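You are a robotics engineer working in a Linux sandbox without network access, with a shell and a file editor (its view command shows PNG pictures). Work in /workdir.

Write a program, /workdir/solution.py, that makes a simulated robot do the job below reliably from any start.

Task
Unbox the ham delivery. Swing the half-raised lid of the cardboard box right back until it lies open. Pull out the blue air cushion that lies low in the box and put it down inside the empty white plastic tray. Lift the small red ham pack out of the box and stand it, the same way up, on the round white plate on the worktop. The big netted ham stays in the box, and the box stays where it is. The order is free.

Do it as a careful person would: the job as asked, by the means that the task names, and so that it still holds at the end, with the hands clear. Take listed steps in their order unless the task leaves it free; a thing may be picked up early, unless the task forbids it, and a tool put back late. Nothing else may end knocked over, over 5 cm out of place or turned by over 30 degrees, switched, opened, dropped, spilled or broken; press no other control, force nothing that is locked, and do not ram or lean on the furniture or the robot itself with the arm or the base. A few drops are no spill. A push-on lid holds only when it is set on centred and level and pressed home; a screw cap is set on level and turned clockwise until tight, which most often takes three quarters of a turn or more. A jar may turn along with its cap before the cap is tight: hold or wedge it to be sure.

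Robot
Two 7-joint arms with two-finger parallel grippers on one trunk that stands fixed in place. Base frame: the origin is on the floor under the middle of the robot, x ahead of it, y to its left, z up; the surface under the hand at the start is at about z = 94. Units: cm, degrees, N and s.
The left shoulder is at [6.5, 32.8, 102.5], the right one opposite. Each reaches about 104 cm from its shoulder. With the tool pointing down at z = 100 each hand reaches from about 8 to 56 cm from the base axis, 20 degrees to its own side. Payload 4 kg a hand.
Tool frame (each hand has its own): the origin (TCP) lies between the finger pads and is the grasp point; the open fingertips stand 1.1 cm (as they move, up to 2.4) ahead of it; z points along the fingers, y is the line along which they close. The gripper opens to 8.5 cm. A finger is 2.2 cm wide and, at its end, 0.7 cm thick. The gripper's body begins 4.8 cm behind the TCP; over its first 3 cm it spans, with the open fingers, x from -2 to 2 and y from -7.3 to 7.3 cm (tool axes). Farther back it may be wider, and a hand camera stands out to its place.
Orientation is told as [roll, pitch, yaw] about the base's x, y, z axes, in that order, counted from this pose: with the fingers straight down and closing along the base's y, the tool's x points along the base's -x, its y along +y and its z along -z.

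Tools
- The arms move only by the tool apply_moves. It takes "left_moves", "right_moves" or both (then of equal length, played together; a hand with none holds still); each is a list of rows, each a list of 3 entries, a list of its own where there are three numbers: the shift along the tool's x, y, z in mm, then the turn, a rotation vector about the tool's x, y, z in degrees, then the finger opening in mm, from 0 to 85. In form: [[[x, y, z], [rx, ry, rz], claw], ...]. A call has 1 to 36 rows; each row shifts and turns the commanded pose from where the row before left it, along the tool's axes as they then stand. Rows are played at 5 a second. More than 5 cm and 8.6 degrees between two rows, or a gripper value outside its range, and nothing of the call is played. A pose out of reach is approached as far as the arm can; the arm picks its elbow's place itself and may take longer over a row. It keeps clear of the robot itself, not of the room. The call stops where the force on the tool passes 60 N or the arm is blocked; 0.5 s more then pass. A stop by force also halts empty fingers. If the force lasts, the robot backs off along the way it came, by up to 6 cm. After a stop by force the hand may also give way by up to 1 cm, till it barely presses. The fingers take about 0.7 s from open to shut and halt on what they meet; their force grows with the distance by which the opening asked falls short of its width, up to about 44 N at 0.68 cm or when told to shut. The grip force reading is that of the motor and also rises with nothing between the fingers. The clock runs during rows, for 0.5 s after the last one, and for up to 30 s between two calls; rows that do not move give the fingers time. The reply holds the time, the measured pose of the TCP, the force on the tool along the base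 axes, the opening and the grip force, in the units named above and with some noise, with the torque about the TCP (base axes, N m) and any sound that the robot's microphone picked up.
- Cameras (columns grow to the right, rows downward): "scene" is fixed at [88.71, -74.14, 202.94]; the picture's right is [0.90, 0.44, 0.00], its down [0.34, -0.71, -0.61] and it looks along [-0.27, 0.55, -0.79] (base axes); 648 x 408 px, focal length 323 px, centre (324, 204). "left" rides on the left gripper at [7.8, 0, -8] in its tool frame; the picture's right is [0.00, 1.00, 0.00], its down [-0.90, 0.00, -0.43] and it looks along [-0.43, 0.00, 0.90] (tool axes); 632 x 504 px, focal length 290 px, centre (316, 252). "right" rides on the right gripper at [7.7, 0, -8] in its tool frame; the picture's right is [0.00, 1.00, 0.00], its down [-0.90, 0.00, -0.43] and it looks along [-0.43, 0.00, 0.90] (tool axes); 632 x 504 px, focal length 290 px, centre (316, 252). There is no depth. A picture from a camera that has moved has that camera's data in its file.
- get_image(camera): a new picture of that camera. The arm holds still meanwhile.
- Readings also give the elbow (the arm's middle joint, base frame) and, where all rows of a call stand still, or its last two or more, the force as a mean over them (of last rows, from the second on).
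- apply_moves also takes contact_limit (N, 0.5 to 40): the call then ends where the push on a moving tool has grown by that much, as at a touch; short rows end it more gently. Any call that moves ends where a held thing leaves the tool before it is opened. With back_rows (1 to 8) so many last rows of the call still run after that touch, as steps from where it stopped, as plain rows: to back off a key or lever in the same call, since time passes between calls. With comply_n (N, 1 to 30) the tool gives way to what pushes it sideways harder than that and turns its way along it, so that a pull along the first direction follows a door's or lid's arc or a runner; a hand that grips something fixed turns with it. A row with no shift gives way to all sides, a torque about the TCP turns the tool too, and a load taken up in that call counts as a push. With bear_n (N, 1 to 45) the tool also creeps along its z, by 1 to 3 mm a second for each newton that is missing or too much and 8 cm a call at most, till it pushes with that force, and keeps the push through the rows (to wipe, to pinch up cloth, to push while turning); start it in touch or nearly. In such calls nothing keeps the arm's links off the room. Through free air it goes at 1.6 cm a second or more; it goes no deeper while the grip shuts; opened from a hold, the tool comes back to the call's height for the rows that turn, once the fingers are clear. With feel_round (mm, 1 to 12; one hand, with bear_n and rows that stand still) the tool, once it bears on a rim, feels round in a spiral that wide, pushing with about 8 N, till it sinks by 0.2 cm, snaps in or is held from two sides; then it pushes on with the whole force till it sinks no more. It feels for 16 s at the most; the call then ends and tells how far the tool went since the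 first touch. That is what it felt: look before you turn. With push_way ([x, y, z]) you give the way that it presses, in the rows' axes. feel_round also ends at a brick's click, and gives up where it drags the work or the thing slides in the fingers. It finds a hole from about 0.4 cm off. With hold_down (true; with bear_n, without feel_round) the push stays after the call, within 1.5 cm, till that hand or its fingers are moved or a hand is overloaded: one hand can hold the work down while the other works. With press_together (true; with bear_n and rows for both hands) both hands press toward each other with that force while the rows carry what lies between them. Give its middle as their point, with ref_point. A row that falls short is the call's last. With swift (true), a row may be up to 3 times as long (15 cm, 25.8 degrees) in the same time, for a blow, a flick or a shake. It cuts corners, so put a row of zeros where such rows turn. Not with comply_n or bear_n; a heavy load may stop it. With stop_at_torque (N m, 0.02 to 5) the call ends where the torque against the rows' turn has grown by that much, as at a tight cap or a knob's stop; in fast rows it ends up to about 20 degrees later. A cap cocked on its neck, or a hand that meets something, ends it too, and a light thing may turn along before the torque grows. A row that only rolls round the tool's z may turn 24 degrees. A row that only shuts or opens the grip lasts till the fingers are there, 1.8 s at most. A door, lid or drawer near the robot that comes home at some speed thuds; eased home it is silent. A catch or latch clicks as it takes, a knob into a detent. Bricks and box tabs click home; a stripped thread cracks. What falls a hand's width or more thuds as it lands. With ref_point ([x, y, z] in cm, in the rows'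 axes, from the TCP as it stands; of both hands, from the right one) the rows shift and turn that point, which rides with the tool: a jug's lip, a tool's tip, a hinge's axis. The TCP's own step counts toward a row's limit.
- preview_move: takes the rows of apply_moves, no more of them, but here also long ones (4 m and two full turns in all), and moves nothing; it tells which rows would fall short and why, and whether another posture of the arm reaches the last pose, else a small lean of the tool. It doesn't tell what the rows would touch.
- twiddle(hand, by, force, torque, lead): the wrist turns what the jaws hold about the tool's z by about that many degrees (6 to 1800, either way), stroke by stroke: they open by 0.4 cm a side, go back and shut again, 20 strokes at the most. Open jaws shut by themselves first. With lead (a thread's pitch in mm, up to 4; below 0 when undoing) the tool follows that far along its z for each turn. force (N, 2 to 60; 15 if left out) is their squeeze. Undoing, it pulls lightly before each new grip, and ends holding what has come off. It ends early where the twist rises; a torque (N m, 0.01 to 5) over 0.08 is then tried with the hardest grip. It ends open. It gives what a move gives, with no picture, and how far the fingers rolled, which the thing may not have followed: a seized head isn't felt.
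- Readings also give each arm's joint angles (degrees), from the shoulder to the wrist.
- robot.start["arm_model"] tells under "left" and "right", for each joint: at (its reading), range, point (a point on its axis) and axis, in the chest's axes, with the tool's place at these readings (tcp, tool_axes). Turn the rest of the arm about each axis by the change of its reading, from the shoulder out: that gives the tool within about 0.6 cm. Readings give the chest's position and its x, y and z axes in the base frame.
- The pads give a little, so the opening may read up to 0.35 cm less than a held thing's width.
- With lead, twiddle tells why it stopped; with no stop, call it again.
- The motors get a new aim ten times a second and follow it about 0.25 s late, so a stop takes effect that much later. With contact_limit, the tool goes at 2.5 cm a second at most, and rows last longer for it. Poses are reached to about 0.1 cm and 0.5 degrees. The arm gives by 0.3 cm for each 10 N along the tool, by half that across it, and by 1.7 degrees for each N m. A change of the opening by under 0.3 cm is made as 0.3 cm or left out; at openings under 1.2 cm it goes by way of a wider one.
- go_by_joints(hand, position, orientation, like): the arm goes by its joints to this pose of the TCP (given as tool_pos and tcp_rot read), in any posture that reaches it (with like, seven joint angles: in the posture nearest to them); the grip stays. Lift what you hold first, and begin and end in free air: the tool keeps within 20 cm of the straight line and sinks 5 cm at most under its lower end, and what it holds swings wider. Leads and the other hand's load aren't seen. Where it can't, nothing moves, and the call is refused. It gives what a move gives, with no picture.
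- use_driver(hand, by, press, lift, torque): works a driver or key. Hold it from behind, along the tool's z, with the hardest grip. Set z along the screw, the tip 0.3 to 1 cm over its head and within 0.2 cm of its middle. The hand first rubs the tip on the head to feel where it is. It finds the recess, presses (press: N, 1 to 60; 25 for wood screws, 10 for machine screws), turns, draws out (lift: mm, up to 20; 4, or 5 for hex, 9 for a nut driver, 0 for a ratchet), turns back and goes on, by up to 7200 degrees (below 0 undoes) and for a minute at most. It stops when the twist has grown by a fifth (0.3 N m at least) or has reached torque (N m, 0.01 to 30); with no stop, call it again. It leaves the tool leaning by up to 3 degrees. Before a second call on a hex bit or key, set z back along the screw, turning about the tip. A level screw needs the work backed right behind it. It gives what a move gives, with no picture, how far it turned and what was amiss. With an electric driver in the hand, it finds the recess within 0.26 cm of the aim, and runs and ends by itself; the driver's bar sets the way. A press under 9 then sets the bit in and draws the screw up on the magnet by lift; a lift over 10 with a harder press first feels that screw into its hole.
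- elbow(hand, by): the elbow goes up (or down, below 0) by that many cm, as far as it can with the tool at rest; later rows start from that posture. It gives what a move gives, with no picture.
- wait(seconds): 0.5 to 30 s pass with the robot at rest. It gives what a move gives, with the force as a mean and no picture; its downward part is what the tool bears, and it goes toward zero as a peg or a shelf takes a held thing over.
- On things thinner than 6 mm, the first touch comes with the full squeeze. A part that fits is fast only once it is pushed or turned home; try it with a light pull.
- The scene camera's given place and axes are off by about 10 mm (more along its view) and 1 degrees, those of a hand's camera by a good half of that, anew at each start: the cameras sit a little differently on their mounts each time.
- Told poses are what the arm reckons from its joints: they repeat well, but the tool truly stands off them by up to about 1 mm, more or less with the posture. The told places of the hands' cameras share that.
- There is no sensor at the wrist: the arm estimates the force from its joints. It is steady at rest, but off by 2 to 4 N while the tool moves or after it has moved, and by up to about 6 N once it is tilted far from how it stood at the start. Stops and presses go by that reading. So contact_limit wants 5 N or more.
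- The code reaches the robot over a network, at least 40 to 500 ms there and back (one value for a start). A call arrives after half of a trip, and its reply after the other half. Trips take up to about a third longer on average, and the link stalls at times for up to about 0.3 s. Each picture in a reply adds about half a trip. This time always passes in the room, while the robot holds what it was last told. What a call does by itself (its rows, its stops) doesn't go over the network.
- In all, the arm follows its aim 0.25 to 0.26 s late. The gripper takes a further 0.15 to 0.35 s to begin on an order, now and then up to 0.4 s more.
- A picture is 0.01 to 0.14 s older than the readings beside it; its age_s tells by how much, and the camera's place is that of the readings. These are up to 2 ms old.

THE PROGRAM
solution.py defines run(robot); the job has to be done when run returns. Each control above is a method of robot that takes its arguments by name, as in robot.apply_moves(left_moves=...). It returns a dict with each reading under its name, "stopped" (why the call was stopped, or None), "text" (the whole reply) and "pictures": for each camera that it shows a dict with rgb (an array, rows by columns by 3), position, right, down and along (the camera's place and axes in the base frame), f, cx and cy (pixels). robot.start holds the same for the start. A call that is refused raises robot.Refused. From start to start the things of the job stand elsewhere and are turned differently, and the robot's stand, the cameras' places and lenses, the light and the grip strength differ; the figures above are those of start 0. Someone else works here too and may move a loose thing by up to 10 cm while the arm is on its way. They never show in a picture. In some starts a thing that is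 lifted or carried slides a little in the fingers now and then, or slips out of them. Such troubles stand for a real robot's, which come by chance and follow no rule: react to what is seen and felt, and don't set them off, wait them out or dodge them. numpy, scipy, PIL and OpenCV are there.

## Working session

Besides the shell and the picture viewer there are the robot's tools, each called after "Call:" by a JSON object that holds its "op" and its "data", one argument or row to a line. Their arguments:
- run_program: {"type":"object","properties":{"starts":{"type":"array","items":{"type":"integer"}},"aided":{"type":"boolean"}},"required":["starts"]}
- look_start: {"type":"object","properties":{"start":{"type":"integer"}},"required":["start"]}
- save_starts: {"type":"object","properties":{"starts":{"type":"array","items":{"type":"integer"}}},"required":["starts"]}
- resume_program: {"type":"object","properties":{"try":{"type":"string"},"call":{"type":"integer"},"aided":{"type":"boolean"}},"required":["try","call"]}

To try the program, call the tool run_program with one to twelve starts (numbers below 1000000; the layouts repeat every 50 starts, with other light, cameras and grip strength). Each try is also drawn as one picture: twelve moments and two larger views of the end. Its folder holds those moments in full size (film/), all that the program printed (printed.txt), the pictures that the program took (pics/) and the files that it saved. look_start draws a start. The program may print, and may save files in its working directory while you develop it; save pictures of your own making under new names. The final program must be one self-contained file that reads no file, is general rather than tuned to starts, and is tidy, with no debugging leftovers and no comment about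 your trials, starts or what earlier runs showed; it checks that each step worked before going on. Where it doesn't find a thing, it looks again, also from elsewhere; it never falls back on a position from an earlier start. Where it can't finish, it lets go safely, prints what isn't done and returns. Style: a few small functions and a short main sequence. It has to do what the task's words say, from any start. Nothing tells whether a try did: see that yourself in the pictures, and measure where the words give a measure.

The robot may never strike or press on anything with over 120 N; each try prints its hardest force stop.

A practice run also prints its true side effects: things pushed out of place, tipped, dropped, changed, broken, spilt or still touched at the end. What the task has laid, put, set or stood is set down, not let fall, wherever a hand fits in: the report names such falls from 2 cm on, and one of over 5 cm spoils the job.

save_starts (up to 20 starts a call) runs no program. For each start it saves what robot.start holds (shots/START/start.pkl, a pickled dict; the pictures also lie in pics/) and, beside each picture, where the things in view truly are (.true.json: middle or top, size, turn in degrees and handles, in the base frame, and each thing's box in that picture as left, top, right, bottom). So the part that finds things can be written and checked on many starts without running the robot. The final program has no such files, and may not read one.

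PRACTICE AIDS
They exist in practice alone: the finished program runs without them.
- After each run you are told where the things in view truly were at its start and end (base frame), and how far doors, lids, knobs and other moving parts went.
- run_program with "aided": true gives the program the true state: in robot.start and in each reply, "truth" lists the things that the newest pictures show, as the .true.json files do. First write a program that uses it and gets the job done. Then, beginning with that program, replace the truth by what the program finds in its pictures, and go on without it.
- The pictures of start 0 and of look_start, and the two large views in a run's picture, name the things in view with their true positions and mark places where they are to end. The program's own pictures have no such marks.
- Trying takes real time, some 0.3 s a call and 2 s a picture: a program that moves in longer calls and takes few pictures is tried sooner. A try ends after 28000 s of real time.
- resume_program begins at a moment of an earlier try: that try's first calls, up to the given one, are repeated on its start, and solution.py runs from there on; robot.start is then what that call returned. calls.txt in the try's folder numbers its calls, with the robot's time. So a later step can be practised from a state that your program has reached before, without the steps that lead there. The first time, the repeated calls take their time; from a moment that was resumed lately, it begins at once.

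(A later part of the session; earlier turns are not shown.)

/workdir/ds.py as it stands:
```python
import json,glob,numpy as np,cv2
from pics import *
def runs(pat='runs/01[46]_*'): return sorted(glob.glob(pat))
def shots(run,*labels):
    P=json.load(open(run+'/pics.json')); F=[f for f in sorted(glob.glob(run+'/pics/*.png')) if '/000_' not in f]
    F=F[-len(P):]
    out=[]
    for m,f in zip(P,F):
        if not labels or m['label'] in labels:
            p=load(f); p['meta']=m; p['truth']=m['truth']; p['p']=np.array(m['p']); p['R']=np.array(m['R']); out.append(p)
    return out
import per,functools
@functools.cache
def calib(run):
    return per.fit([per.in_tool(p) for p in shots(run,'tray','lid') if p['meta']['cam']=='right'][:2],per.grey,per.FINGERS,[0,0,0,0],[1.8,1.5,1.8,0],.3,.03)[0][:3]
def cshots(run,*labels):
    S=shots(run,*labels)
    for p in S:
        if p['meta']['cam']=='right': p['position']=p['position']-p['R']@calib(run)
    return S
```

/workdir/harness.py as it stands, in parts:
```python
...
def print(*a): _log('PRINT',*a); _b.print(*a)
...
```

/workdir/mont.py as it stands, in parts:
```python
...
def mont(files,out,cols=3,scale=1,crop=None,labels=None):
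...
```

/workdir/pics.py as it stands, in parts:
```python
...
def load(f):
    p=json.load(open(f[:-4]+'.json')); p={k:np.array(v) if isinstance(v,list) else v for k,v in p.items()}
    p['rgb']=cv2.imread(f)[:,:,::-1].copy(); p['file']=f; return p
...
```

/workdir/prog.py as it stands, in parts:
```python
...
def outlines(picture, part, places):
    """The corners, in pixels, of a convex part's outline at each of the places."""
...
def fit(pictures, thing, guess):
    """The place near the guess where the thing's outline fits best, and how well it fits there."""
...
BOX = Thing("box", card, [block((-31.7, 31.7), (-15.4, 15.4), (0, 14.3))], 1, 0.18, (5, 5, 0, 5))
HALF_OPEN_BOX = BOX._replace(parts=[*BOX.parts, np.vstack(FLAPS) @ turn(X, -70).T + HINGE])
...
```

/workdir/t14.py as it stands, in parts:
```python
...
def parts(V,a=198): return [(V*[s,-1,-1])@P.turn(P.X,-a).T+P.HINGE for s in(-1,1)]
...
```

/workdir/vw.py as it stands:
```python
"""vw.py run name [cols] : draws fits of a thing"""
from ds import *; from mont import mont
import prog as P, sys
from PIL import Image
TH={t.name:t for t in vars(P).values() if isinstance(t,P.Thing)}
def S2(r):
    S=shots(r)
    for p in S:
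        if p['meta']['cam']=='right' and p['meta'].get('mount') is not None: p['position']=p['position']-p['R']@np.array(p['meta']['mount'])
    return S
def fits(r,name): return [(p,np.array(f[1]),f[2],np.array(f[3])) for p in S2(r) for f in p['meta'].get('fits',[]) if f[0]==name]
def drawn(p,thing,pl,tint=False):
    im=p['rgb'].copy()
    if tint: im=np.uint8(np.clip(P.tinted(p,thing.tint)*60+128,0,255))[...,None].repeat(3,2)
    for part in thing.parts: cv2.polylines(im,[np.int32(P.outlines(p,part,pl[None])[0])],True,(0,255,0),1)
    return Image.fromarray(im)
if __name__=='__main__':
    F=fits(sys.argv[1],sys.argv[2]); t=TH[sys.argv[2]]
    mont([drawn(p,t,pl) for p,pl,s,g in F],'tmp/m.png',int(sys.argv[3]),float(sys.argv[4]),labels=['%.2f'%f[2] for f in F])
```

View /workdir/tmp/m.png

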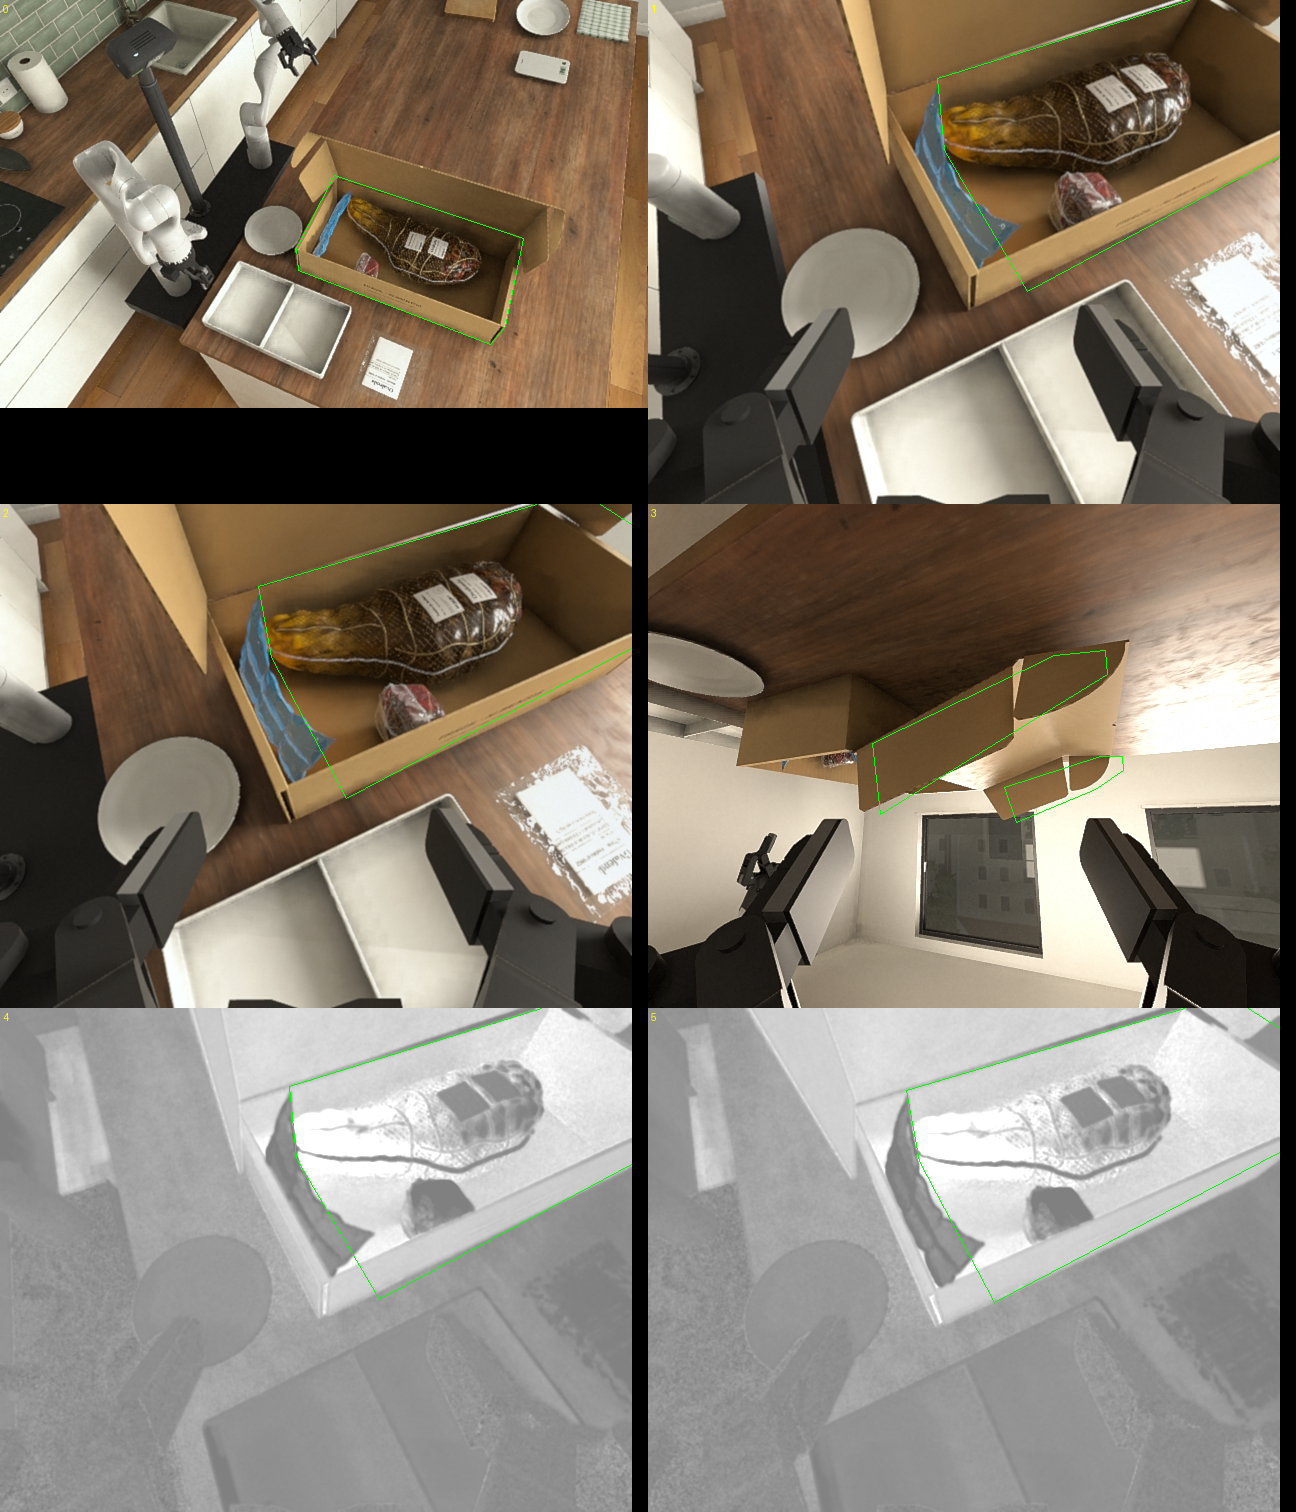

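```bash
cd /workdir && python - <<'E'
from vw import *
ims=[];lab=[]
for r in ['runs/025_start109','runs/025_start112']:
    F=fits(r,'ham pack')
    for i in (1,2,4) if '109' in r else (1,2,5):
        p,pl,s,g=F[i]; ims.append(drawn(p,P.PACK,pl)); lab.append('%s %d %.2f'%(r[-3:],i,s))
mont(ims,'tmp/m.png',3,0.85,labels=lab)
S=S2('runs/024_start102'); print([p['meta']['label'] for p in S]); print(S[-1]['truth']['small ham pack'])
print([(t['name'],t.get('centre'),t.get('yaw')) for t in json.load(open('shots/13/pics/000_scene.true.json'))['things']][:12])
E
cat p1.py; cat p2.py
```

```text
['', '', '', '', '', '', '', '', '', '', 'first', 'dropped 10', 'top', 'side0', 'side1', 'side2']
{'name': 'small ham pack', 'centre': [69.0, -16.9, 97.9], 'size': [8.8, 7.3, 11.2], 'yaw': 166.0, 'tilt': 92, 'foot_top_z': [92.3, 103.4]}
[('box lid', [81.8, 6.6, 123.2], None), ('small ham pack', [71.8, -13.6, 100.0], 90.0), ('side plate', [36.0, -8.8, 95.0], 3.0), ('short air cushion', [55.0, -3.5, 100.1], None), ('cutlery tray', [51.6, -36.5, 96.0], -1.0), ('far side flap', [49.8, 1.3, 120.8], None), ('far tuck tab', [48.8, -5.8, 139.3], None)]
def _probe(robot):
    arm=Arm(robot,'right')
    def tr(lab):
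        arm.look(); _pics[-1]['label']=lab; _pics[-1]['mount']=arm.mount_error; t=_T['small ham pack']; _log('   ',lab,t['centre'],t['yaw'],t['tilt']); return np.array(t['centre']),t['yaw']
    def views(c,name):
        arm.move(overlook(c)); tr(name+' top')
        for k,Q in enumerate((turn(Y,-30)@turn(X,10)@ACROSS,turn(X,40)@ACROSS,turn(Y,-20)@turn(X,-15)@ACROSS)):
            arm.move(lean(np.array([*c[:2],99]),Q,(-0.7,0,22))); tr(name+' side%d'%k)
    arm.move(overlook(np.array([58,-50]))); arm.look()
    arm.move(overlook(np.array([38,-20]))); arm.look()
    arm.move(overlook(np.array([70,-27]))); c,yaw=tr('box first')
    views(c,'upbox')
    g=c+[0,-.2,1.5]; R=turn(X,17)@turn(Y,-7)@ACROSS
    arm.move(backed((g,R),12)); take(arm,(g,R),(5,8))
    arm.move((g+(-3,3,6),turn(X,-25)@turn(Y,-7)@ACROSS),step=1); arm.grip(85); arm.rise()
    c,yaw=tr('dropped')
    if _T['small ham pack']['tilt']<45: return
    views(c,'box')
    yaw=(yaw+90)%180-90
    R=turn(Z,yaw)@turn(X,12)@ACROSS; g=c+[0,0,1.0]
    arm.move(backed((g,R),14)); tr('box hover')
    take(arm,(g,R),(5,8)); tr('held')
    arm.move((g+(-1.5,0,10),R),(g+(-6,0,21),R),step=1.5); tr('held')
    pl=np.array([38.5,-20,94.])
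    R=turn(X,12)@ACROSS
    arm.move((pl+(0,0,27),R))
    set_down(arm,(pl+(0,0,5.3),R)); arm.rise(); c,yaw=tr('laid')
    views(c,'plate')
    yaw=(yaw+90)%180-90
    R=turn(Z,yaw)@turn(X,-25)@ACROSS; g=c+[0,.5,1.0]
    arm.move(backed((g,R),14)); tr('plate hover')
    take(arm,(g,R),(5,8)); tr('held')
    arm.move((g+(0,0,10),R)); R=turn(X,65)@ACROSS
    arm.move((pl+(0,-1,16),R)); tr('turned')
    set_down(arm,(pl+(0,-1,6.7),R)); tr('stood'); arm.move((pl+(0,-10,27),turn(X,30)@ACROSS))
    c,yaw=tr('stood'); views(c,'up')
def _probe(robot):
    arm,watcher=Arm(robot,'right'),Arm(robot,'left')
    watcher.follow(stepped([(watcher.position, watcher.axes), LOOKOUT], 3.5)); arm.go_home()
    box=find_box(arm); open_lid(arm,watcher,box); move_cushion(arm,box)
    rng=np.random.default_rng(int(abs(robot.start['pictures']['scene']['position'][0])*1000))
    def tr(lab):
        arm.look(); _pics[-1]['label']=lab; _pics[-1]['mount']=arm.mount_error; t=_T['small ham pack']; _log('   TR',lab,(np.array(t['centre'])-[*box[:2],94]).round(1),t['yaw'],t['tilt']); return np.array(t['centre']),t['yaw'],t['tilt']
    arm.move(overlook(at(box,(-12,-8,0)))); c,yaw,tilt=tr('first')
    for k in range(6):
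        pack=np.array([*c[:2],94.4,yaw-90]); g,R=pack_grip(pack)
        try:
            arm.move(backed((g,R),11)); take(arm,(g,R),(5,8.4))
            h=rng.uniform(5,10); p=g+(-1.5*(h-4)/6,1,h)
            arm.move((p,R),step=1.5); arm.claw=85; arm.move((p+(-1,0,5),R),step=1.5); arm.rise()
        except Setback: back_off(arm)
        arm.move(overlook(at(box,(-12,-8,0)))); c,yaw,tilt=tr('dropped %.0f'%h)
        if tilt>30 or c[2]>103: break
    else: return
    arm.move(overlook(c)); tr('top')
    for k,Q in enumerate((turn(Y,-25)@turn(X,-15)@ACROSS,turn(X,10)@ACROSS,turn(Z,40)@turn(X,10)@ACROSS)):
        arm.move(lean(np.array([*c[:2],99]),Q,(-0.7,0,20))); tr('side%d'%k)
```

View /workdir/tmp/m.png

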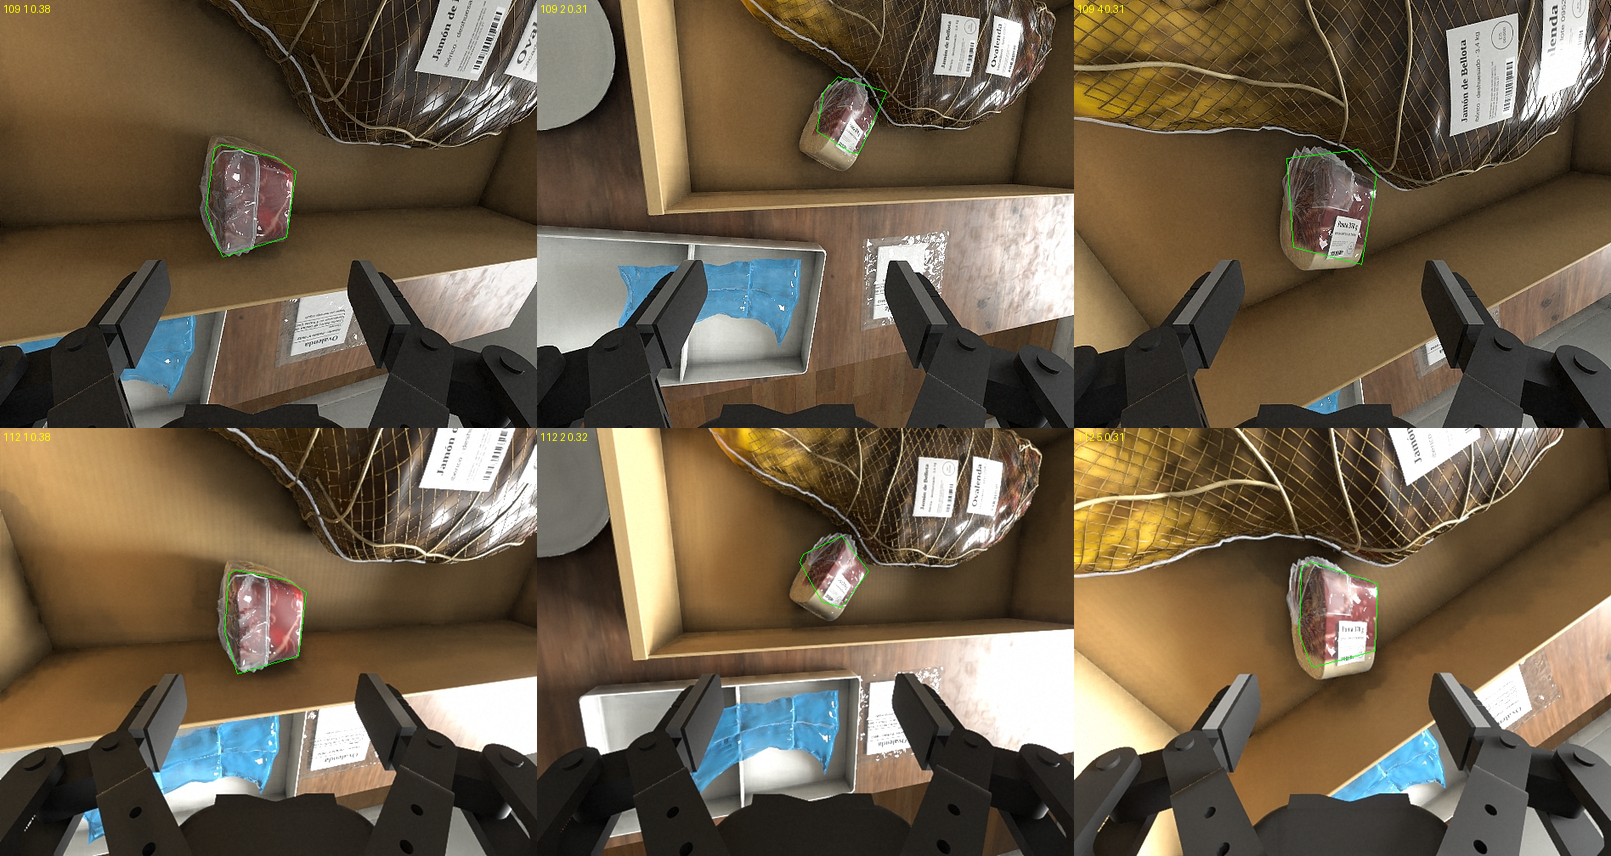

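```bash
cd /workdir && python - <<'E'
from vw import *
ims=[];lab=[]
for s in (107,115,108,110):
    r='runs/025_start%d'%s
    F=fits(r,'ham pack'); p,pl,sc,g=F[-2]; ims.append(drawn(p,P.PACK,pl)); lab.append('%d hover'%s)
for s in (107,115,108,110):
    r='runs/025_start%d'%s
    F=fits(r,'plate'); p,pl,sc,g=F[-1]; ims.append(drawn(p,P.PLATE,pl)); lab.append('%d carried'%s)
mont(ims,'tmp/m.png',4,0.65,labels=lab)
E
for s in 106 107 111 114 115 116 117; do sed -n '/ham pack/,$p' runs/025_start$s/log.txt | sed 's/ q=\[.*\]//' | awk '/grip 0/{f=1} f' | grep -E '^t=|FIT' | sed -n '1,4p;7p' | awk '{printf "%s | ", $0}' | sed -E 's/t=[0-9.]+ r //g; s/e=[0-9.]+ r=\[[^]]*\] //g; s/F=\[[^]]*\] ?//g; s/!! .*//' ; echo; done
```

```text
t=93.6 grip 0 gap=6.96 | p=[71.4, -28.4, 105.4] gap=6.96  | p=[65.5, -28.0, 120.4] gap=6.96  | p=[37.7, -28.6, 121.0] gap=6.92  | p=[38.8, -20.6, 101.9] gap=6.92 
t=94.3 grip 0 gap=6.96 | p=[71.6, -23.4, 105.5] gap=6.96  | p=[65.8, -23.0, 120.3] gap=6.96  | p=[36.4, -21.4, 120.8] gap=6.96  | p=[36.5, -13.1, 101.7] gap=6.96 
t=99.7 grip 0 gap=6.96 | p=[71.7, -18.3, 105.5] gap=6.96  | p=[65.6, -17.8, 120.6] gap=6.96  | p=[36.2, -21.0, 120.9] gap=6.96  | p=[36.3, -12.8, 101.9] gap=6.96 
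t=113.5 grip 0 gap=7.01 | p=[71.4, -23.4, 105.5] gap=7.01  | p=[65.5, -23.0, 120.7] gap=7.01  | p=[37.0, -30.5, 121.0] gap=7.01  | p=[37.2, -22.5, 102.0] gap=7.01 
t=100.2 grip 0 gap=6.97 | p=[71.7, -23.4, 105.2] gap=6.97  | p=[65.6, -22.8, 120.3] gap=6.88  | p=[35.7, -14.4, 121.0] gap=6.88  | p=[35.9, -6.2, 102.2] gap=6.88 
t=106.7 grip 0 gap=6.96 | p=[76.3, -23.3, 105.4] gap=6.96  | p=[70.2, -22.9, 120.6] gap=6.96  | p=[40.2, -20.0, 121.0] gap=6.93  | p=[40.3, -11.6, 102.1] gap=6.89 
t=103.5 grip 0 gap=6.97 | p=[71.5, -18.7, 105.0] gap=6.97  | p=[65.6, -18.1, 120.1] gap=6.97  | p=[38.6, -25.3, 121.0] gap=6.97  | p=[38.5, -17.2, 101.5] gap=6.88 
```

View /workdir/tmp/m.png

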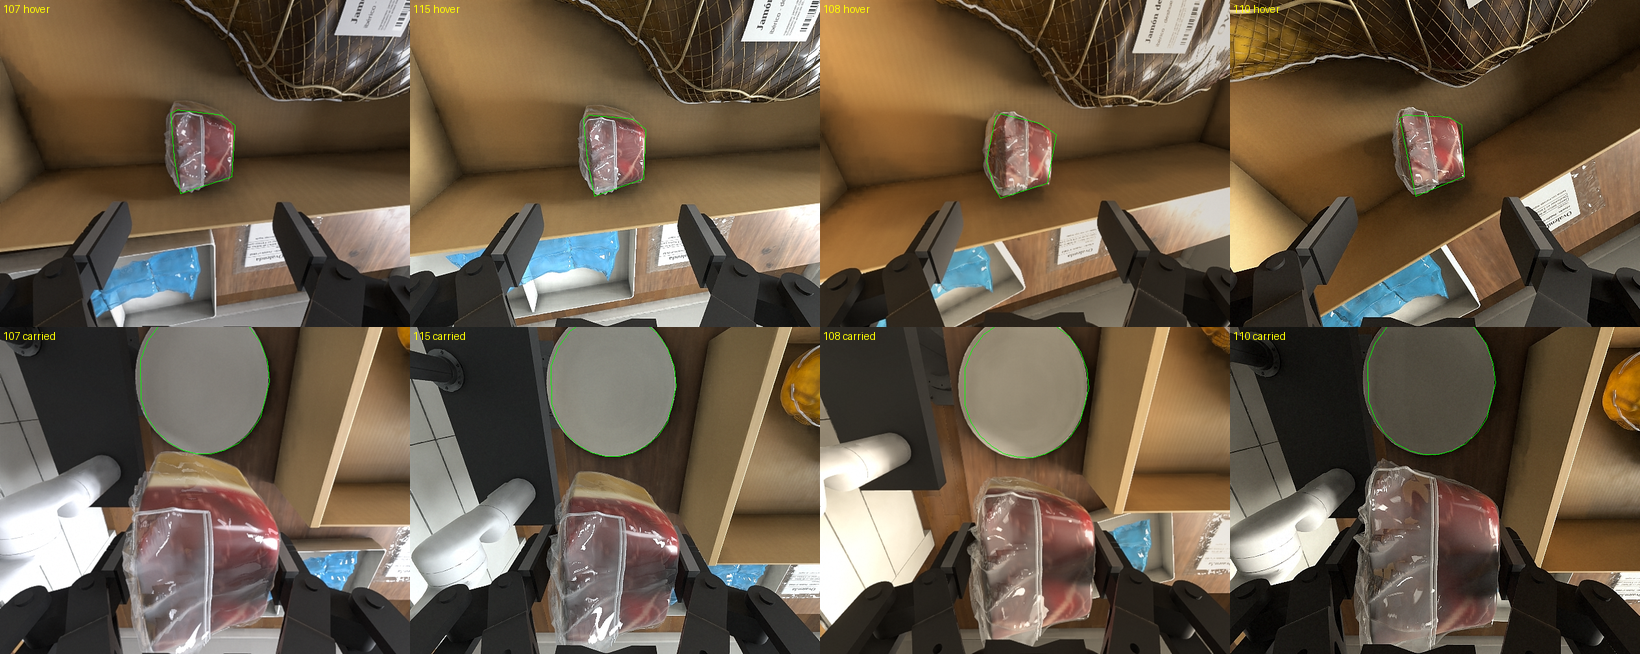

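```bash
cd /workdir && python - <<'E'
import json,glob,re,numpy as np
for r in sorted(glob.glob('runs/01[89]_*')+glob.glob('runs/02[014]_*')):
    try: P=json.load(open(r+'/pics.json'))
    except: continue
    prev=None
    for p in P:
        t=p['truth'].get('small ham pack')
        if p['cam']!='right' or not t: continue
        if p['gap'] and 5<p['gap']<8 and prev is not None:
            R=np.array(p['R']); 
            print(r[5:],'gap',p['gap'],'centre-tcp',(np.array(t['centre'])-p['p']).round(1),'tilt',t['tilt'],'yaw',t['yaw'],'| fit err',prev, '| end',P[-1]['truth']['small ham pack']['tilt'],(np.array(P[-1]['truth']['small ham pack']['centre'])-P[-1]['truth']['side plate']['centre']).round(1))
        f=[f for f in p.get('fits',[]) if f[0]=='ham pack']
        if f: prev=(np.array(f[0][1][:2])-t['centre'][:2]).round(1)
E
```

```text
018_start50 gap 6.91 centre-tcp [-0.1  0.2 -1.4] tilt 7 yaw 89.0 | fit err [-0.1  0.1] | end 0 [0.2 1.  5.2]
019_start51 gap 7.01 centre-tcp [-0.2  0.3 -1.4] tilt 8 yaw 91.0 | fit err [-0.1  0.1] | end 0 [0.1 0.5 5.2]
019_start52 gap 6.9 centre-tcp [ 0.  -0.6 -2.1] tilt 13 yaw 87.0 | fit err [-0.1  0.7] | end 0 [ 0.  -1.   5.2]
019_start53 gap 6.96 centre-tcp [-0.1  0.3 -1.6] tilt 7 yaw 90.0 | fit err [-0.2  0.1] | end 0 [-0.2  0.7  5.2]
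019_start54 gap 6.92 centre-tcp [-0.   0.2 -1.8] tilt 7 yaw 87.0 | fit err [-0.1  0.2] | end 0 [0.2 0.3 5.2]
019_start55 gap 6.96 centre-tcp [-0.1  0.3 -1.6] tilt 7 yaw 89.0 | fit err [-0.3  0.1] | end 0 [-0.2  0.5  5.2]
019_start56 gap 6.95 centre-tcp [-0.   0.3 -1.7] tilt 7 yaw 89.0 | fit err [-0.1  0.1] | end 0 [0.1 0.4 5.2]
020_start57 gap 6.97 centre-tcp [-0.   0.6 -1.5] tilt 7 yaw 89.0 | fit err [-0.1 -0.1] | end 0 [0.  0.8 5.2]
020_start59 gap 7.0 centre-tcp [-0.1  0.4 -1.6] tilt 10 yaw 89.0 | fit err [-0.3  0.1] | end 0 [-0.1  0.1  5.2]
020_start59 gap 7.0 centre-tcp [-0.1  0.4 -1.5] tilt 10 yaw 90.0 | fit err [-0.3  0.1] | end 0 [-0.1  0.1  5.2]
020_start59 gap 7.0 centre-tcp [-0.2  0.5 -1.5] tilt 10 yaw 90.0 | fit err [-0.3  0.1] | end 0 [-0.1  0.1  5.2]
020_start60 gap 7.01 centre-tcp [-0.1  0.4 -1.4] tilt 6 yaw 90.0 | fit err [-0.1  0. ] | end 0 [0.1 0.6 5.2]
020_start60 gap 7.01 centre-tcp [-0.2  0.5 -1.5] tilt 7 yaw 90.0 | fit err [-0.1  0. ] | end 0 [0.1 0.6 5.2]
020_start60 gap 7.01 centre-tcp [-0.2  0.3 -1.4] tilt 7 yaw 90.0 | fit err [-0.1  0. ] | end 0 [0.1 0.6 5.2]
020_start60 gap 7.01 centre-tcp [-0.1  0.5 -1.1] tilt 7 yaw 90.0 | fit err [ 0.  -0.1] | end 0 [0.1 0.6 5.2]
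020_start61 gap 6.92 centre-tcp [-0.1  0.1 -1.5] tilt 7 yaw 88.0 | fit err [-0.1  0.3] | end 0 [0.  1.  5.2]
020_start61 gap 6.92 centre-tcp [-0.1  0.2 -1.5] tilt 7 yaw 88.0 | fit err [-0.1  0.3] | end 0 [0.  1.  5.2]
020_start61 gap 6.92 centre-tcp [-0.1  0.2 -1.5] tilt 7 yaw 88.0 | fit err [-0.1  0.3] | end 0 [0.  1.  5.2]
020_start62 gap 6.91 centre-tcp [-0.1  0.  -1.3] tilt 7 yaw 87.0 | fit err [-0.1  0. ] | end 0 [-0.2  0.3  5.2]
020_start63 gap 6.96 centre-tcp [-0.1  0.4 -1.5] tilt 7 yaw 90.0 | fit err [0.  0.1] | end 0 [0.5 0.5 5.2]
020_start64 gap 7.0 centre-tcp [-0.1  0.6 -1.4] tilt 7 yaw 89.0 | fit err [-0.  -0.1] | end 0 [0.2 0.5 5.2]
020_start65 gap 6.9 centre-tcp [-0.   0.2 -1.5] tilt 7 yaw 89.0 | fit err [-0.2  0.1] | end 0 [-0.4  0.5  5.2]
020_start66 gap 6.92 centre-tcp [-0.  -0.1 -1.7] tilt 8 yaw 86.0 | fit err [-0.1  0.3] | end 0 [0.1 0.  5.2]
020_start67 gap 6.95 centre-tcp [-0.   0.2 -1.6] tilt 7 yaw 89.0 | fit err [-0.2  0.3] | end 0 [-0.4  0.8  5.2]
020_start68 gap 6.91 centre-tcp [-0.1  0.2 -1.3] tilt 7 yaw 87.0 | fit err [0.  0.3] | end 0 [0.  0.7 5.2]
021_start58 gap 6.96 centre-tcp [-0.1  0.2 -1.7] tilt 8 yaw 90.0 | fit err [-0.2  0.3] | end 0 [ 0.4 -0.3  5.2]
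021_start6 gap 6.96 centre-tcp [-0.2  0.3 -1.6] tilt 7 yaw 90.0 | fit err [-0.2  0.1] | end 0 [ 0.2 -0.1  5.2]
```

```bash
cd /workdir && cat > x13.py <<'E'
from vw import *
def c0(r,g,b): return np.clip(g-b-0.6*(r-g),0,0.6)/0.2
def c1(r,g,b): return np.clip(np.maximum(g-b-0.6*(r-g),b-r),0,0.6)/0.2
def c2(r,g,b): return np.clip(np.abs(g-b-0.6*(r-g)),0,0.6)/0.2
def c3(r,g,b): return np.clip(np.maximum(g-b-0.6*(r-g),2*(b-r)-.3),0,0.6)/0.2
def c4(r,g,b): return np.clip(np.maximum(g-b-0.6*(r-g),2*(b-r)-.3),0,0.45)/0.2
def c5(r,g,b): return np.clip(np.maximum(g-b-0.6*(r-g),3*(b-r)-.3),0,0.5)/0.2
R=sorted(glob.glob('runs/01[89]_*')+glob.glob('runs/02[0145]_*'))
D=[]
for r in R:
    try: F=fits(r,'box')
    except Exception as e: continue
    if len(F)<2: continue
    p,pl,s,g=F[1]; T=np.array([min((81.8,86.8),key=lambda x:abs(x-F[0][1][0])),min((-18.7,-13.7,-8.7,-3.7),key=lambda y:abs(y-pl[1])),94,0])
    if '113' in r: T[0]=81.8
    D.append((r,F,T))
print('scene err',[(r[-3:],(F[0][1]-T)[:2].round(1).tolist()) for r,F,T in D if np.abs(F[0][1]-T)[:2].max()>2.2])
for c in (c0,c1,c3,c4,c5):
    for span in (5,8):
        th=P.BOX._replace(tint=c,span=(span,span,0,5)); E=[];S=[]
        for r,F,T in D:
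            pl,s=P.fit([F[1][0]],th,F[0][1]); E.append(pl-T); S.append(s)
        E=np.array(E); print(c.__name__,span,len(E),'max',np.abs(E).max(0).round(1),'mean',E.mean(0).round(1),'s',np.min(S).round(2),np.median(S).round(2),[(D[i][0][-3:],E[i,:2].round(1).tolist()) for i in np.where(np.abs(E[:,:2]).max(1)>1.2)[0]])
E
python x13.py
```

```text
scene err [('t51', [-0.0, 4.1]), ('t52', [2.3, -2.7]), ('t54', [-3.5, -1.2]), ('t55', [-0.1, 2.7]), ('t57', [-1.7, -2.4]), ('t63', [-2.5, -0.4]), ('102', [-2.4, -1.8]), ('105', [-2.7, 0.1]), ('108', [2.4, -0.3]), ('109', [-1.8, 3.8]), ('111', [0.4, -3.0]), ('113', [4.0, -0.7]), ('117', [0.1, -2.3])]
c0 5 39 max [8.6 2.3 0.  2.3] mean [-0.5 -0.2  0.  -0.7] s 0.22 0.34 [('t55', [-4.7, -0.5]), ('t58', [1.4, -0.8]), ('t60', [-1.3, -0.2]), ('t61', [-5.8, -0.3]), ('t63', [-0.1, 2.0]), ('t64', [-0.3, 1.3]), ('rt6', [-1.4, -1.1]), ('101', [-1.9, 1.4]), ('102', [-5.3, 0.9]), ('105', [-1.5, -0.9]), ('106', [-1.5, -1.1]), ('108', [5.1, -1.1]), ('109', [-2.3, 2.3]), ('110', [0.9, -1.4]), ('113', [8.6, -1.3])]
c0 8 39 max [10.6  2.3  0.   2.3] mean [-0.1 -0.2  0.  -0.8] s 0.23 0.33 [('t55', [-4.7, -0.5]), ('t56', [2.1, -1.0]), ('t58', [9.4, -1.1]), ('t59', [-1.2, -1.4]), ('t60', [-1.3, -0.2]), ('t61', [-1.8, -0.2]), ('t63', [-0.1, 1.9]), ('rt6', [-1.4, -1.1]), ('101', [-1.9, 1.3]), ('102', [5.1, -0.8]), ('105', [-10.6, -1.0]), ('106', [-1.4, -1.1]), ('108', [5.1, -1.1]), ('109', [-2.3, 2.3]), ('110', [0.8, -1.4]), ('113', [8.6, -1.3]), ('117', [-2.4, 0.3])]
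c1 5 39 max [8.7 2.3 0.  2.3] mean [-0.2 -0.2  0.  -0.7] s 0.23 0.34 [('t55', [-4.7, -0.5]), ('t58', [5.6, -0.7]), ('t60', [-2.0, -0.2]), ('t61', [-1.8, -0.2]), ('t63', [-0.1, 2.0]), ('t64', [-0.3, 1.3]), ('t58', [6.2, -0.3]), ('rt6', [-1.4, -1.1]), ('101', [-2.0, 1.3]), ('102', [-5.3, 0.9]), ('105', [-1.5, -0.9]), ('106', [-1.5, -1.1]), ('108', [5.1, -1.1]), ('109', [-2.3, 2.3]), ('110', [0.9, -1.4]), ('113', [8.7, -1.4])]
c1 8 39 max [10.6  2.3  0.   2.3] mean [ 0.2 -0.2  0.  -0.7] s 0.23 0.34 [('t55', [-4.7, -0.5]), ('t58', [5.6, -0.7]), ('t59', [-1.2, -1.4]), ('t60', [-1.3, -0.2]), ('t61', [-1.8, -0.2]), ('t63', [-0.1, 2.0]), ('t64', [0.7, 1.3]), ('t58', [6.2, -0.2]), ('rt6', [-1.4, -1.1]), ('101', [-1.9, 1.3]), ('102', [5.1, -0.8]), ('105', [-10.6, -1.0]), ('106', [-1.4, -1.1]), ('107', [7.2, -0.0]), ('108', [5.1, -1.1]), ('109', [-2.3, 2.3]), ('110', [0.9, -1.4]), ('113', [8.7, -1.3]), ('115', [6.2, -0.5]), ('117', [-2.3, 0.3])]
c3 5 39 max [8.8 2.3 0.  2.3] mean [-0.2 -0.2  0.  -0.7] s 0.23 0.34 [('t55', [-4.7, -0.5]), ('t58', [5.6, -0.7]), ('t60', [-2.0, -0.2]), ('t61', [-1.8, -0.2]), ('t63', [-0.1, 2.0]), ('t64', [-0.3, 1.3]), ('t58', [6.2, -0.2]), ('rt6', [-1.4, -1.1]), ('101', [-1.9, 1.4]), ('102', [-5.3, 1.0]), ('105', [-1.5, -0.9]), ('106', [-1.5, -1.1]), ('108', [5.1, -1.1]), ('109', [-2.3, 2.3]), ('110', [0.9, -1.4]), ('113', [8.8, -1.3]), ('117', [-2.3, 0.3])]
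c3 8 39 max [10.6  2.3  0.   2.5] mean [-0.2 -0.3  0.  -0.8] s 0.22 0.33 [('t55', [-4.7, -0.5]), ('t56', [2.0, -1.0]), ('t58', [5.6, -0.7]), ('t59', [-1.2, -1.4]), ('t60', [-1.3, -0.2]), ('t61', [-1.8, -0.2]), ('t63', [-0.1, 2.0]), ('t58', [6.2, -0.2]), ('rt6', [-1.4, -1.2]), ('101', [-1.9, 1.3]), ('102', [-3.1, -1.0]), ('105', [-10.6, -1.0]), ('106', [-1.4, -1.1]), ('108', [5.1, -1.1]), ('109', [-2.3, 2.3]), ('110', [0.3, -1.5]), ('113', [8.8, -1.3]), ('115', [6.2, -0.5]), ('117', [-2.3, 0.3])]
c4 5 39 max [8.7 2.3 0.  2.2] mean [-0.3 -0.2  0.  -0.7] s 0.23 0.34 [('t55', [-4.7, -0.5]), ('t58', [5.5, -0.8]), ('t60', [-1.3, -0.2]), ('t63', [-0.1, 1.9]), ('t64', [-0.3, 1.3]), ('rt6', [-1.4, -1.1]), ('101', [-1.9, 1.3]), ('102', [-5.3, 0.9]), ('105', [-1.5, -0.9]), ('106', [-1.3, -1.1]), ('108', [5.1, -1.1]), ('109', [-2.3, 2.3]), ('110', [0.3, -1.5]), ('113', [8.7, -1.3])]
c4 8 39 max [10.6  2.2  0.   2.3] mean [-0.  -0.2  0.  -0.8] s 0.22 0.33 [('t55', [-4.7, -0.5]), ('t56', [2.0, -1.0]), ('t58', [5.5, -0.8]), ('t59', [-1.2, -1.4]), ('t60', [-1.3, -0.2]), ('t61', [-5.8, -0.3]), ('t63', [-0.1, 2.0]), ('t64', [-0.3, 1.3]), ('t58', [6.2, -0.3]), ('rt6', [-1.4, -1.1]), ('101', [-1.9, 1.3]), ('102', [5.1, -0.7]), ('105', [-10.6, -1.0]), ('106', [-1.3, -1.1]), ('108', [5.1, -1.1]), ('109', [-2.3, 2.2]), ('110', [0.3, -1.5]), ('113', [8.7, -1.3]), ('115', [6.2, -0.5]), ('117', [-2.4, 0.3])]
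c5 5 39 max [8.8 2.3 0.  2.6] mean [ 0.  -0.2  0.  -0.8] s 0.23 0.34 [('t55', [-4.7, -0.5]), ('t58', [5.5, -0.8]), ('t60', [-1.3, -0.2]), ('t63', [-0.1, 2.0]), ('t64', [-0.3, 1.3]), ('t66', [-0.7, -1.2]), ('t58', [6.2, -0.3]), ('rt6', [-1.4, -1.1]), ('101', [-1.9, 1.3]), ('105', [-1.5, -0.9]), ('106', [-1.4, -1.1]), ('108', [5.1, -1.1]), ('109', [-2.3, 2.3]), ('110', [0.9, -1.4]), ('113', [8.8, -1.3]), ('117', [-2.3, 0.3])]
c5 8 39 max [10.6  2.1  0.   2.3] mean [ 0.7 -0.2  0.  -0.7] s 0.23 0.36 [('t51', [6.8, -0.5]), ('t55', [-4.7, -0.5]), ('t58', [5.5, -0.7]), ('t59', [-1.2, -1.4]), ('t60', [-1.3, -0.2]), ('t61', [-1.8, -0.2]), ('t63', [-0.1, 2.0]), ('t64', [7.0, 1.2]), ('t58', [6.2, -0.3]), ('rt6', [-1.4, -1.1]), ('101', [-1.9, 1.4]), ('105', [-10.6, -1.0]), ('106', [-1.5, -1.1]), ('107', [7.3, 0.0]), ('108', [5.1, -1.1]), ('109', [5.6, 2.1]), ('110', [0.4, -1.5]), ('113', [8.8, -1.4]), ('115', [6.2, -0.5])]
```

```bash
cd /workdir && ls shots | tr '\n' ' ' && cat > bx.py <<'E'
from vw import *
import pickle,os
def truebox(n):
    for f in glob.glob('shots/%d/pics/000_scene.true.json'%(n%50)):
        t={t['name']:t for t in json.load(open(f))['things']}; c=t['box lid']['centre']; return np.array([c[0],t['short air cushion']['centre'][1]-.2,94,0])
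def data():
    if os.path.exists('tmp/bx.pkl'): return pickle.load(open('tmp/bx.pkl','rb'))
    D=[]
    for r in sorted(glob.glob('runs/01[89]_*')+glob.glob('runs/02[0145]_*')):
        try: F=fits(r,'box')
        except Exception as e: continue
        if len(F)>1: D.append((r,F,truebox(int(r.split('start')[1]))))
    pickle.dump(D,open('tmp/bx.pkl','wb')); return D
if __name__=='__main__':
    D=data(); ims=[];lab=[]
    for r,F,T in D:
        e=F[-1][1]-T
        if np.abs(e[:2]).max()>1.6:
            print(r,e.round(1),(F[0][1]-T).round(1))
            p=F[1][0]; im=np.array(drawn(p,P.BOX,T,True)); cv2.polylines(im,[np.int32(P.outlines(p,P.BOX.parts[0],F[1][1][None])[0])],True,(255,0,0),1)
            ims.append(Image.fromarray(im)); lab.append(r[5:])
    mont(ims[:9],'tmp/m.png',3,.75,labels=lab)
E
python bx.py
```

```text
0 1 10 11 12 13 14 15 16 17 18 19 2 3 4 5 6 7 8 9 runs/020_start60 [-2.  -0.2  0.  -0.9] [1.5 0.5 0.  1.3]
runs/020_start61 [-1.8 -0.2  0.  -1.9] [-1.4  1.2  0.  -0.8]
runs/020_start63 [-0.1  2.   0.  -1. ] [-2.5 -0.4  0.   0.8]
runs/024_start101 [-1.9  1.3  0.  -1.6] [ 0.3  0.8  0.  -0.7]
runs/025_start109 [-2.3 -2.7  0.  -1.5] [-1.8 -1.2  0.  -0.3]
runs/025_start113 [ 9.1 -0.   0.   0.5] [ 4.  -0.7  0.   0.1]
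```

View /workdir/tmp/m.png

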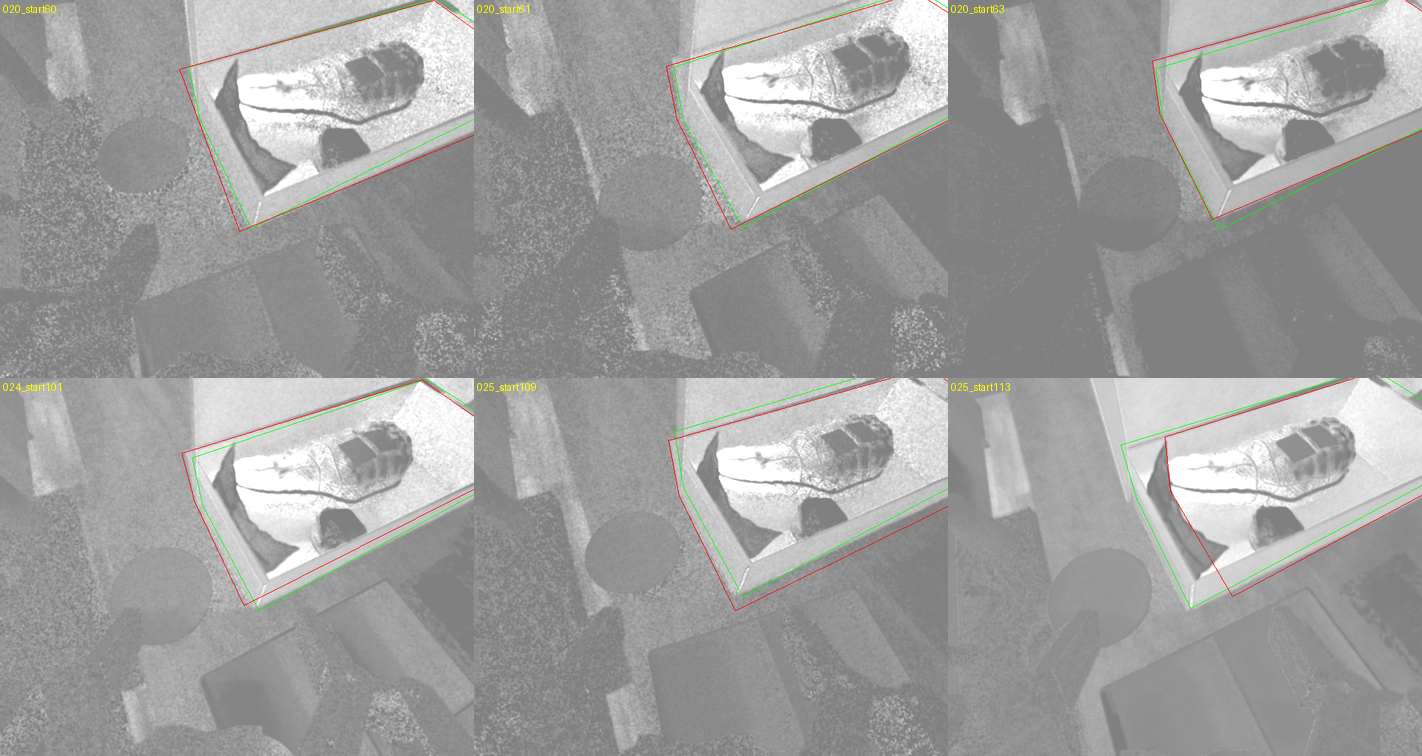

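```bash
cd /workdir && cat > x13.py <<'E'
from bx import *
D=data()
def c0(r,g,b): return np.clip(g-b-0.6*(r-g),0,0.6)/0.2
def mk(k,top,off=0): 
    def c(r,g,b): return np.clip(np.maximum(g-b-0.6*(r-g),k*(g-r)+off),0,top)/0.2
    c.__name__='max%s_%s_%s'%(k,top,off); return c
def cl(n):
    def c(r,g,b): return cv2.morphologyEx(cv2.blur(c0(r,g,b),(3,3)),cv2.MORPH_CLOSE,np.ones((n,n)))
    c.__name__='close%d'%n; return c
r,F,T=[d for d in D if '113' in d[0]][0]
L=np.log(cv2.GaussianBlur(F[1][0]['rgb'].astype('f4'),(0,0),2)+10)
for n,(x,y) in dict(cush=(290,170),cush2=(335,235),floor=(370,200),wall=(400,250),top=(200,170),tray=(300,400)).items(): v=L[y,x]; print(n,'b-r %.2f g-r %.2f card %.2f'%(v[2]-v[0],v[1]-v[0],v[1]-v[2]-.6*(v[0]-v[1])))
for c in (c0,mk(3,.6),mk(5,.5),mk(5,.4),cl(25),cl(45)):
    E=[];S=[];E0=[]
    for r,F,T in D:
        p0=P.fit([F[0][0]],P.HALF_OPEN_BOX._replace(tint=c,blur=3,span=(35,45,0,30)),(65,-20,94,0))[0]; E0.append(p0-T)
        pl,s=P.fit([F[1][0]],P.BOX._replace(tint=c,span=(9,9,0,5)),F[0][1]); E.append(pl-T); S.append(s)
    E=np.array(E);E0=np.array(E0); print(c.__name__,'scene max',np.abs(E0).max(0).round(1),'sd',E0.std(0).round(1),'| hand max',np.abs(E).max(0).round(1),'mean',E.mean(0).round(1),'sd',E.std(0).round(1),'s',np.min(S).round(2),np.median(S).round(2),[(D[i][0][-3:],E[i,:2].round(1).tolist()) for i in np.where(np.abs(E[:,:2]).max(1)>2.2)[0]])
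E
python x13.py
```

```text
cush b-r 0.35 g-r 0.22 card 0.00
cush2 b-r 0.02 g-r 0.06 card 0.08
floor b-r -0.80 g-r -0.30 card 0.32
wall b-r -0.60 g-r -0.20 card 0.28
top b-r -0.61 g-r -0.30 card 0.13
tray b-r -0.12 g-r -0.03 card 0.07
c0 scene max [4.  3.4 0.  2.9] sd [1.5 1.5 0.  1.3] | hand max [10.6  2.7  0.   2.3] mean [ 0.1 -0.3  0.  -0.8] sd [4.3 0.8 0.  0.8] s 0.23 0.33 [('t55', [-4.7, -0.5]), ('t58', [9.9, -0.9]), ('t59', [-9.5, -0.7]), ('t60', [10.3, -0.6]), ('102', [10.0, -0.8]), ('105', [-10.6, -1.0]), ('109', [-2.3, -2.7]), ('113', [8.6, -1.3]), ('116', [9.9, 0.2]), ('117', [-2.4, 0.3])]
max3_0.6_0 scene max [4.  3.4 0.  3.1] sd [1.5 1.5 0.  1.3] | hand max [10.6  2.8  0.   2.3] mean [ 0.9 -0.3  0.  -0.7] sd [4.2 0.8 0.  0.8] s 0.23 0.36 [('t51', [6.8, -0.5]), ('t53', [7.1, 0.3]), ('t55', [-4.7, -0.5]), ('t58', [5.6, -0.7]), ('t59', [-9.5, -0.7]), ('t64', [7.1, 1.2]), ('t68', [6.3, -0.4]), ('t58', [6.2, -0.2]), ('102', [5.8, 0.6]), ('105', [-10.6, -1.0]), ('107', [7.2, -0.0]), ('109', [5.3, -2.8]), ('113', [4.0, -1.4]), ('114', [7.8, -0.1]), ('115', [6.2, -0.5])]
max5_0.5_0 scene max [4.  3.4 0.  3.3] sd [1.5 1.5 0.  1.4] | hand max [9.5 2.8 0.  2.3] mean [ 2.3 -0.2  0.  -0.6] sd [4.  0.8 0.  0.8] s 0.23 0.37 [('t51', [6.7, -0.5]), ('t53', [7.2, 0.2]), ('t55', [5.7, -0.2]), ('t58', [5.5, -0.7]), ('t59', [-9.5, -0.7]), ('t62', [7.1, -0.6]), ('t64', [7.0, 1.2]), ('t66', [6.4, -0.8]), ('t68', [6.3, -0.4]), ('t58', [6.1, -0.2]), ('100', [7.0, 0.1]), ('102', [5.7, 0.6]), ('107', [7.1, -0.0]), ('109', [5.3, -2.8]), ('110', [6.6, -0.5]), ('111', [6.3, -0.3]), ('113', [3.9, -1.4]), ('114', [7.7, -0.1]), ('115', [6.2, -0.5])]
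max5_0.4_0 scene max [3.9 3.4 0.  3.5] sd [1.5 1.4 0.  1.2] | hand max [9.5 2.7 0.  2.2] mean [ 1.7 -0.3  0.  -0.7] sd [4.  0.8 0.  0.9] s 0.23 0.37 [('t51', [6.7, -0.5]), ('t53', [7.2, 0.2]), ('t55', [5.7, -0.2]), ('t58', [5.5, -0.7]), ('t59', [-9.5, -0.7]), ('t62', [7.1, -0.6]), ('t64', [7.2, 1.0]), ('t68', [6.3, -0.4]), ('t58', [6.1, -0.2]), ('102', [5.6, 0.5]), ('107', [7.1, -0.0]), ('109', [-2.3, -2.7]), ('110', [6.7, -0.5]), ('111', [6.3, -0.3]), ('113', [3.8, -1.4]), ('114', [7.7, -0.1]), ('115', [6.2, -0.5]), ('117', [-2.4, 0.3])]
close25 scene max [3.4 5.1 0.  2.9] sd [1.5 1.7 0.  1.2] | hand max [10.3  2.1  0.   2.5] mean [ 0.1 -0.4  0.  -1.5] sd [2.8 0.8 0.  0.7] s 0.16 0.21 [('t58', [9.8, -1.0]), ('rt6', [-2.7, 0.9]), ('102', [10.3, -0.8]), ('113', [8.6, -1.3]), ('114', [-2.5, -0.4])]
close45 scene max [3.7 4.6 0.  2.9] sd [1.4 1.6 0.  1. ] | hand max [10.3  5.2  0.   2.5] mean [-0.4 -0.2  0.  -1.4] sd [1.9 1.2 0.  0.8] s 0.15 0.19 [('t58', [-0.4, 5.2]), ('t66', [-2.9, -1.2]), ('102', [10.3, -0.8]), ('113', [-2.9, -1.4]), ('114', [-2.4, -0.5])]
```

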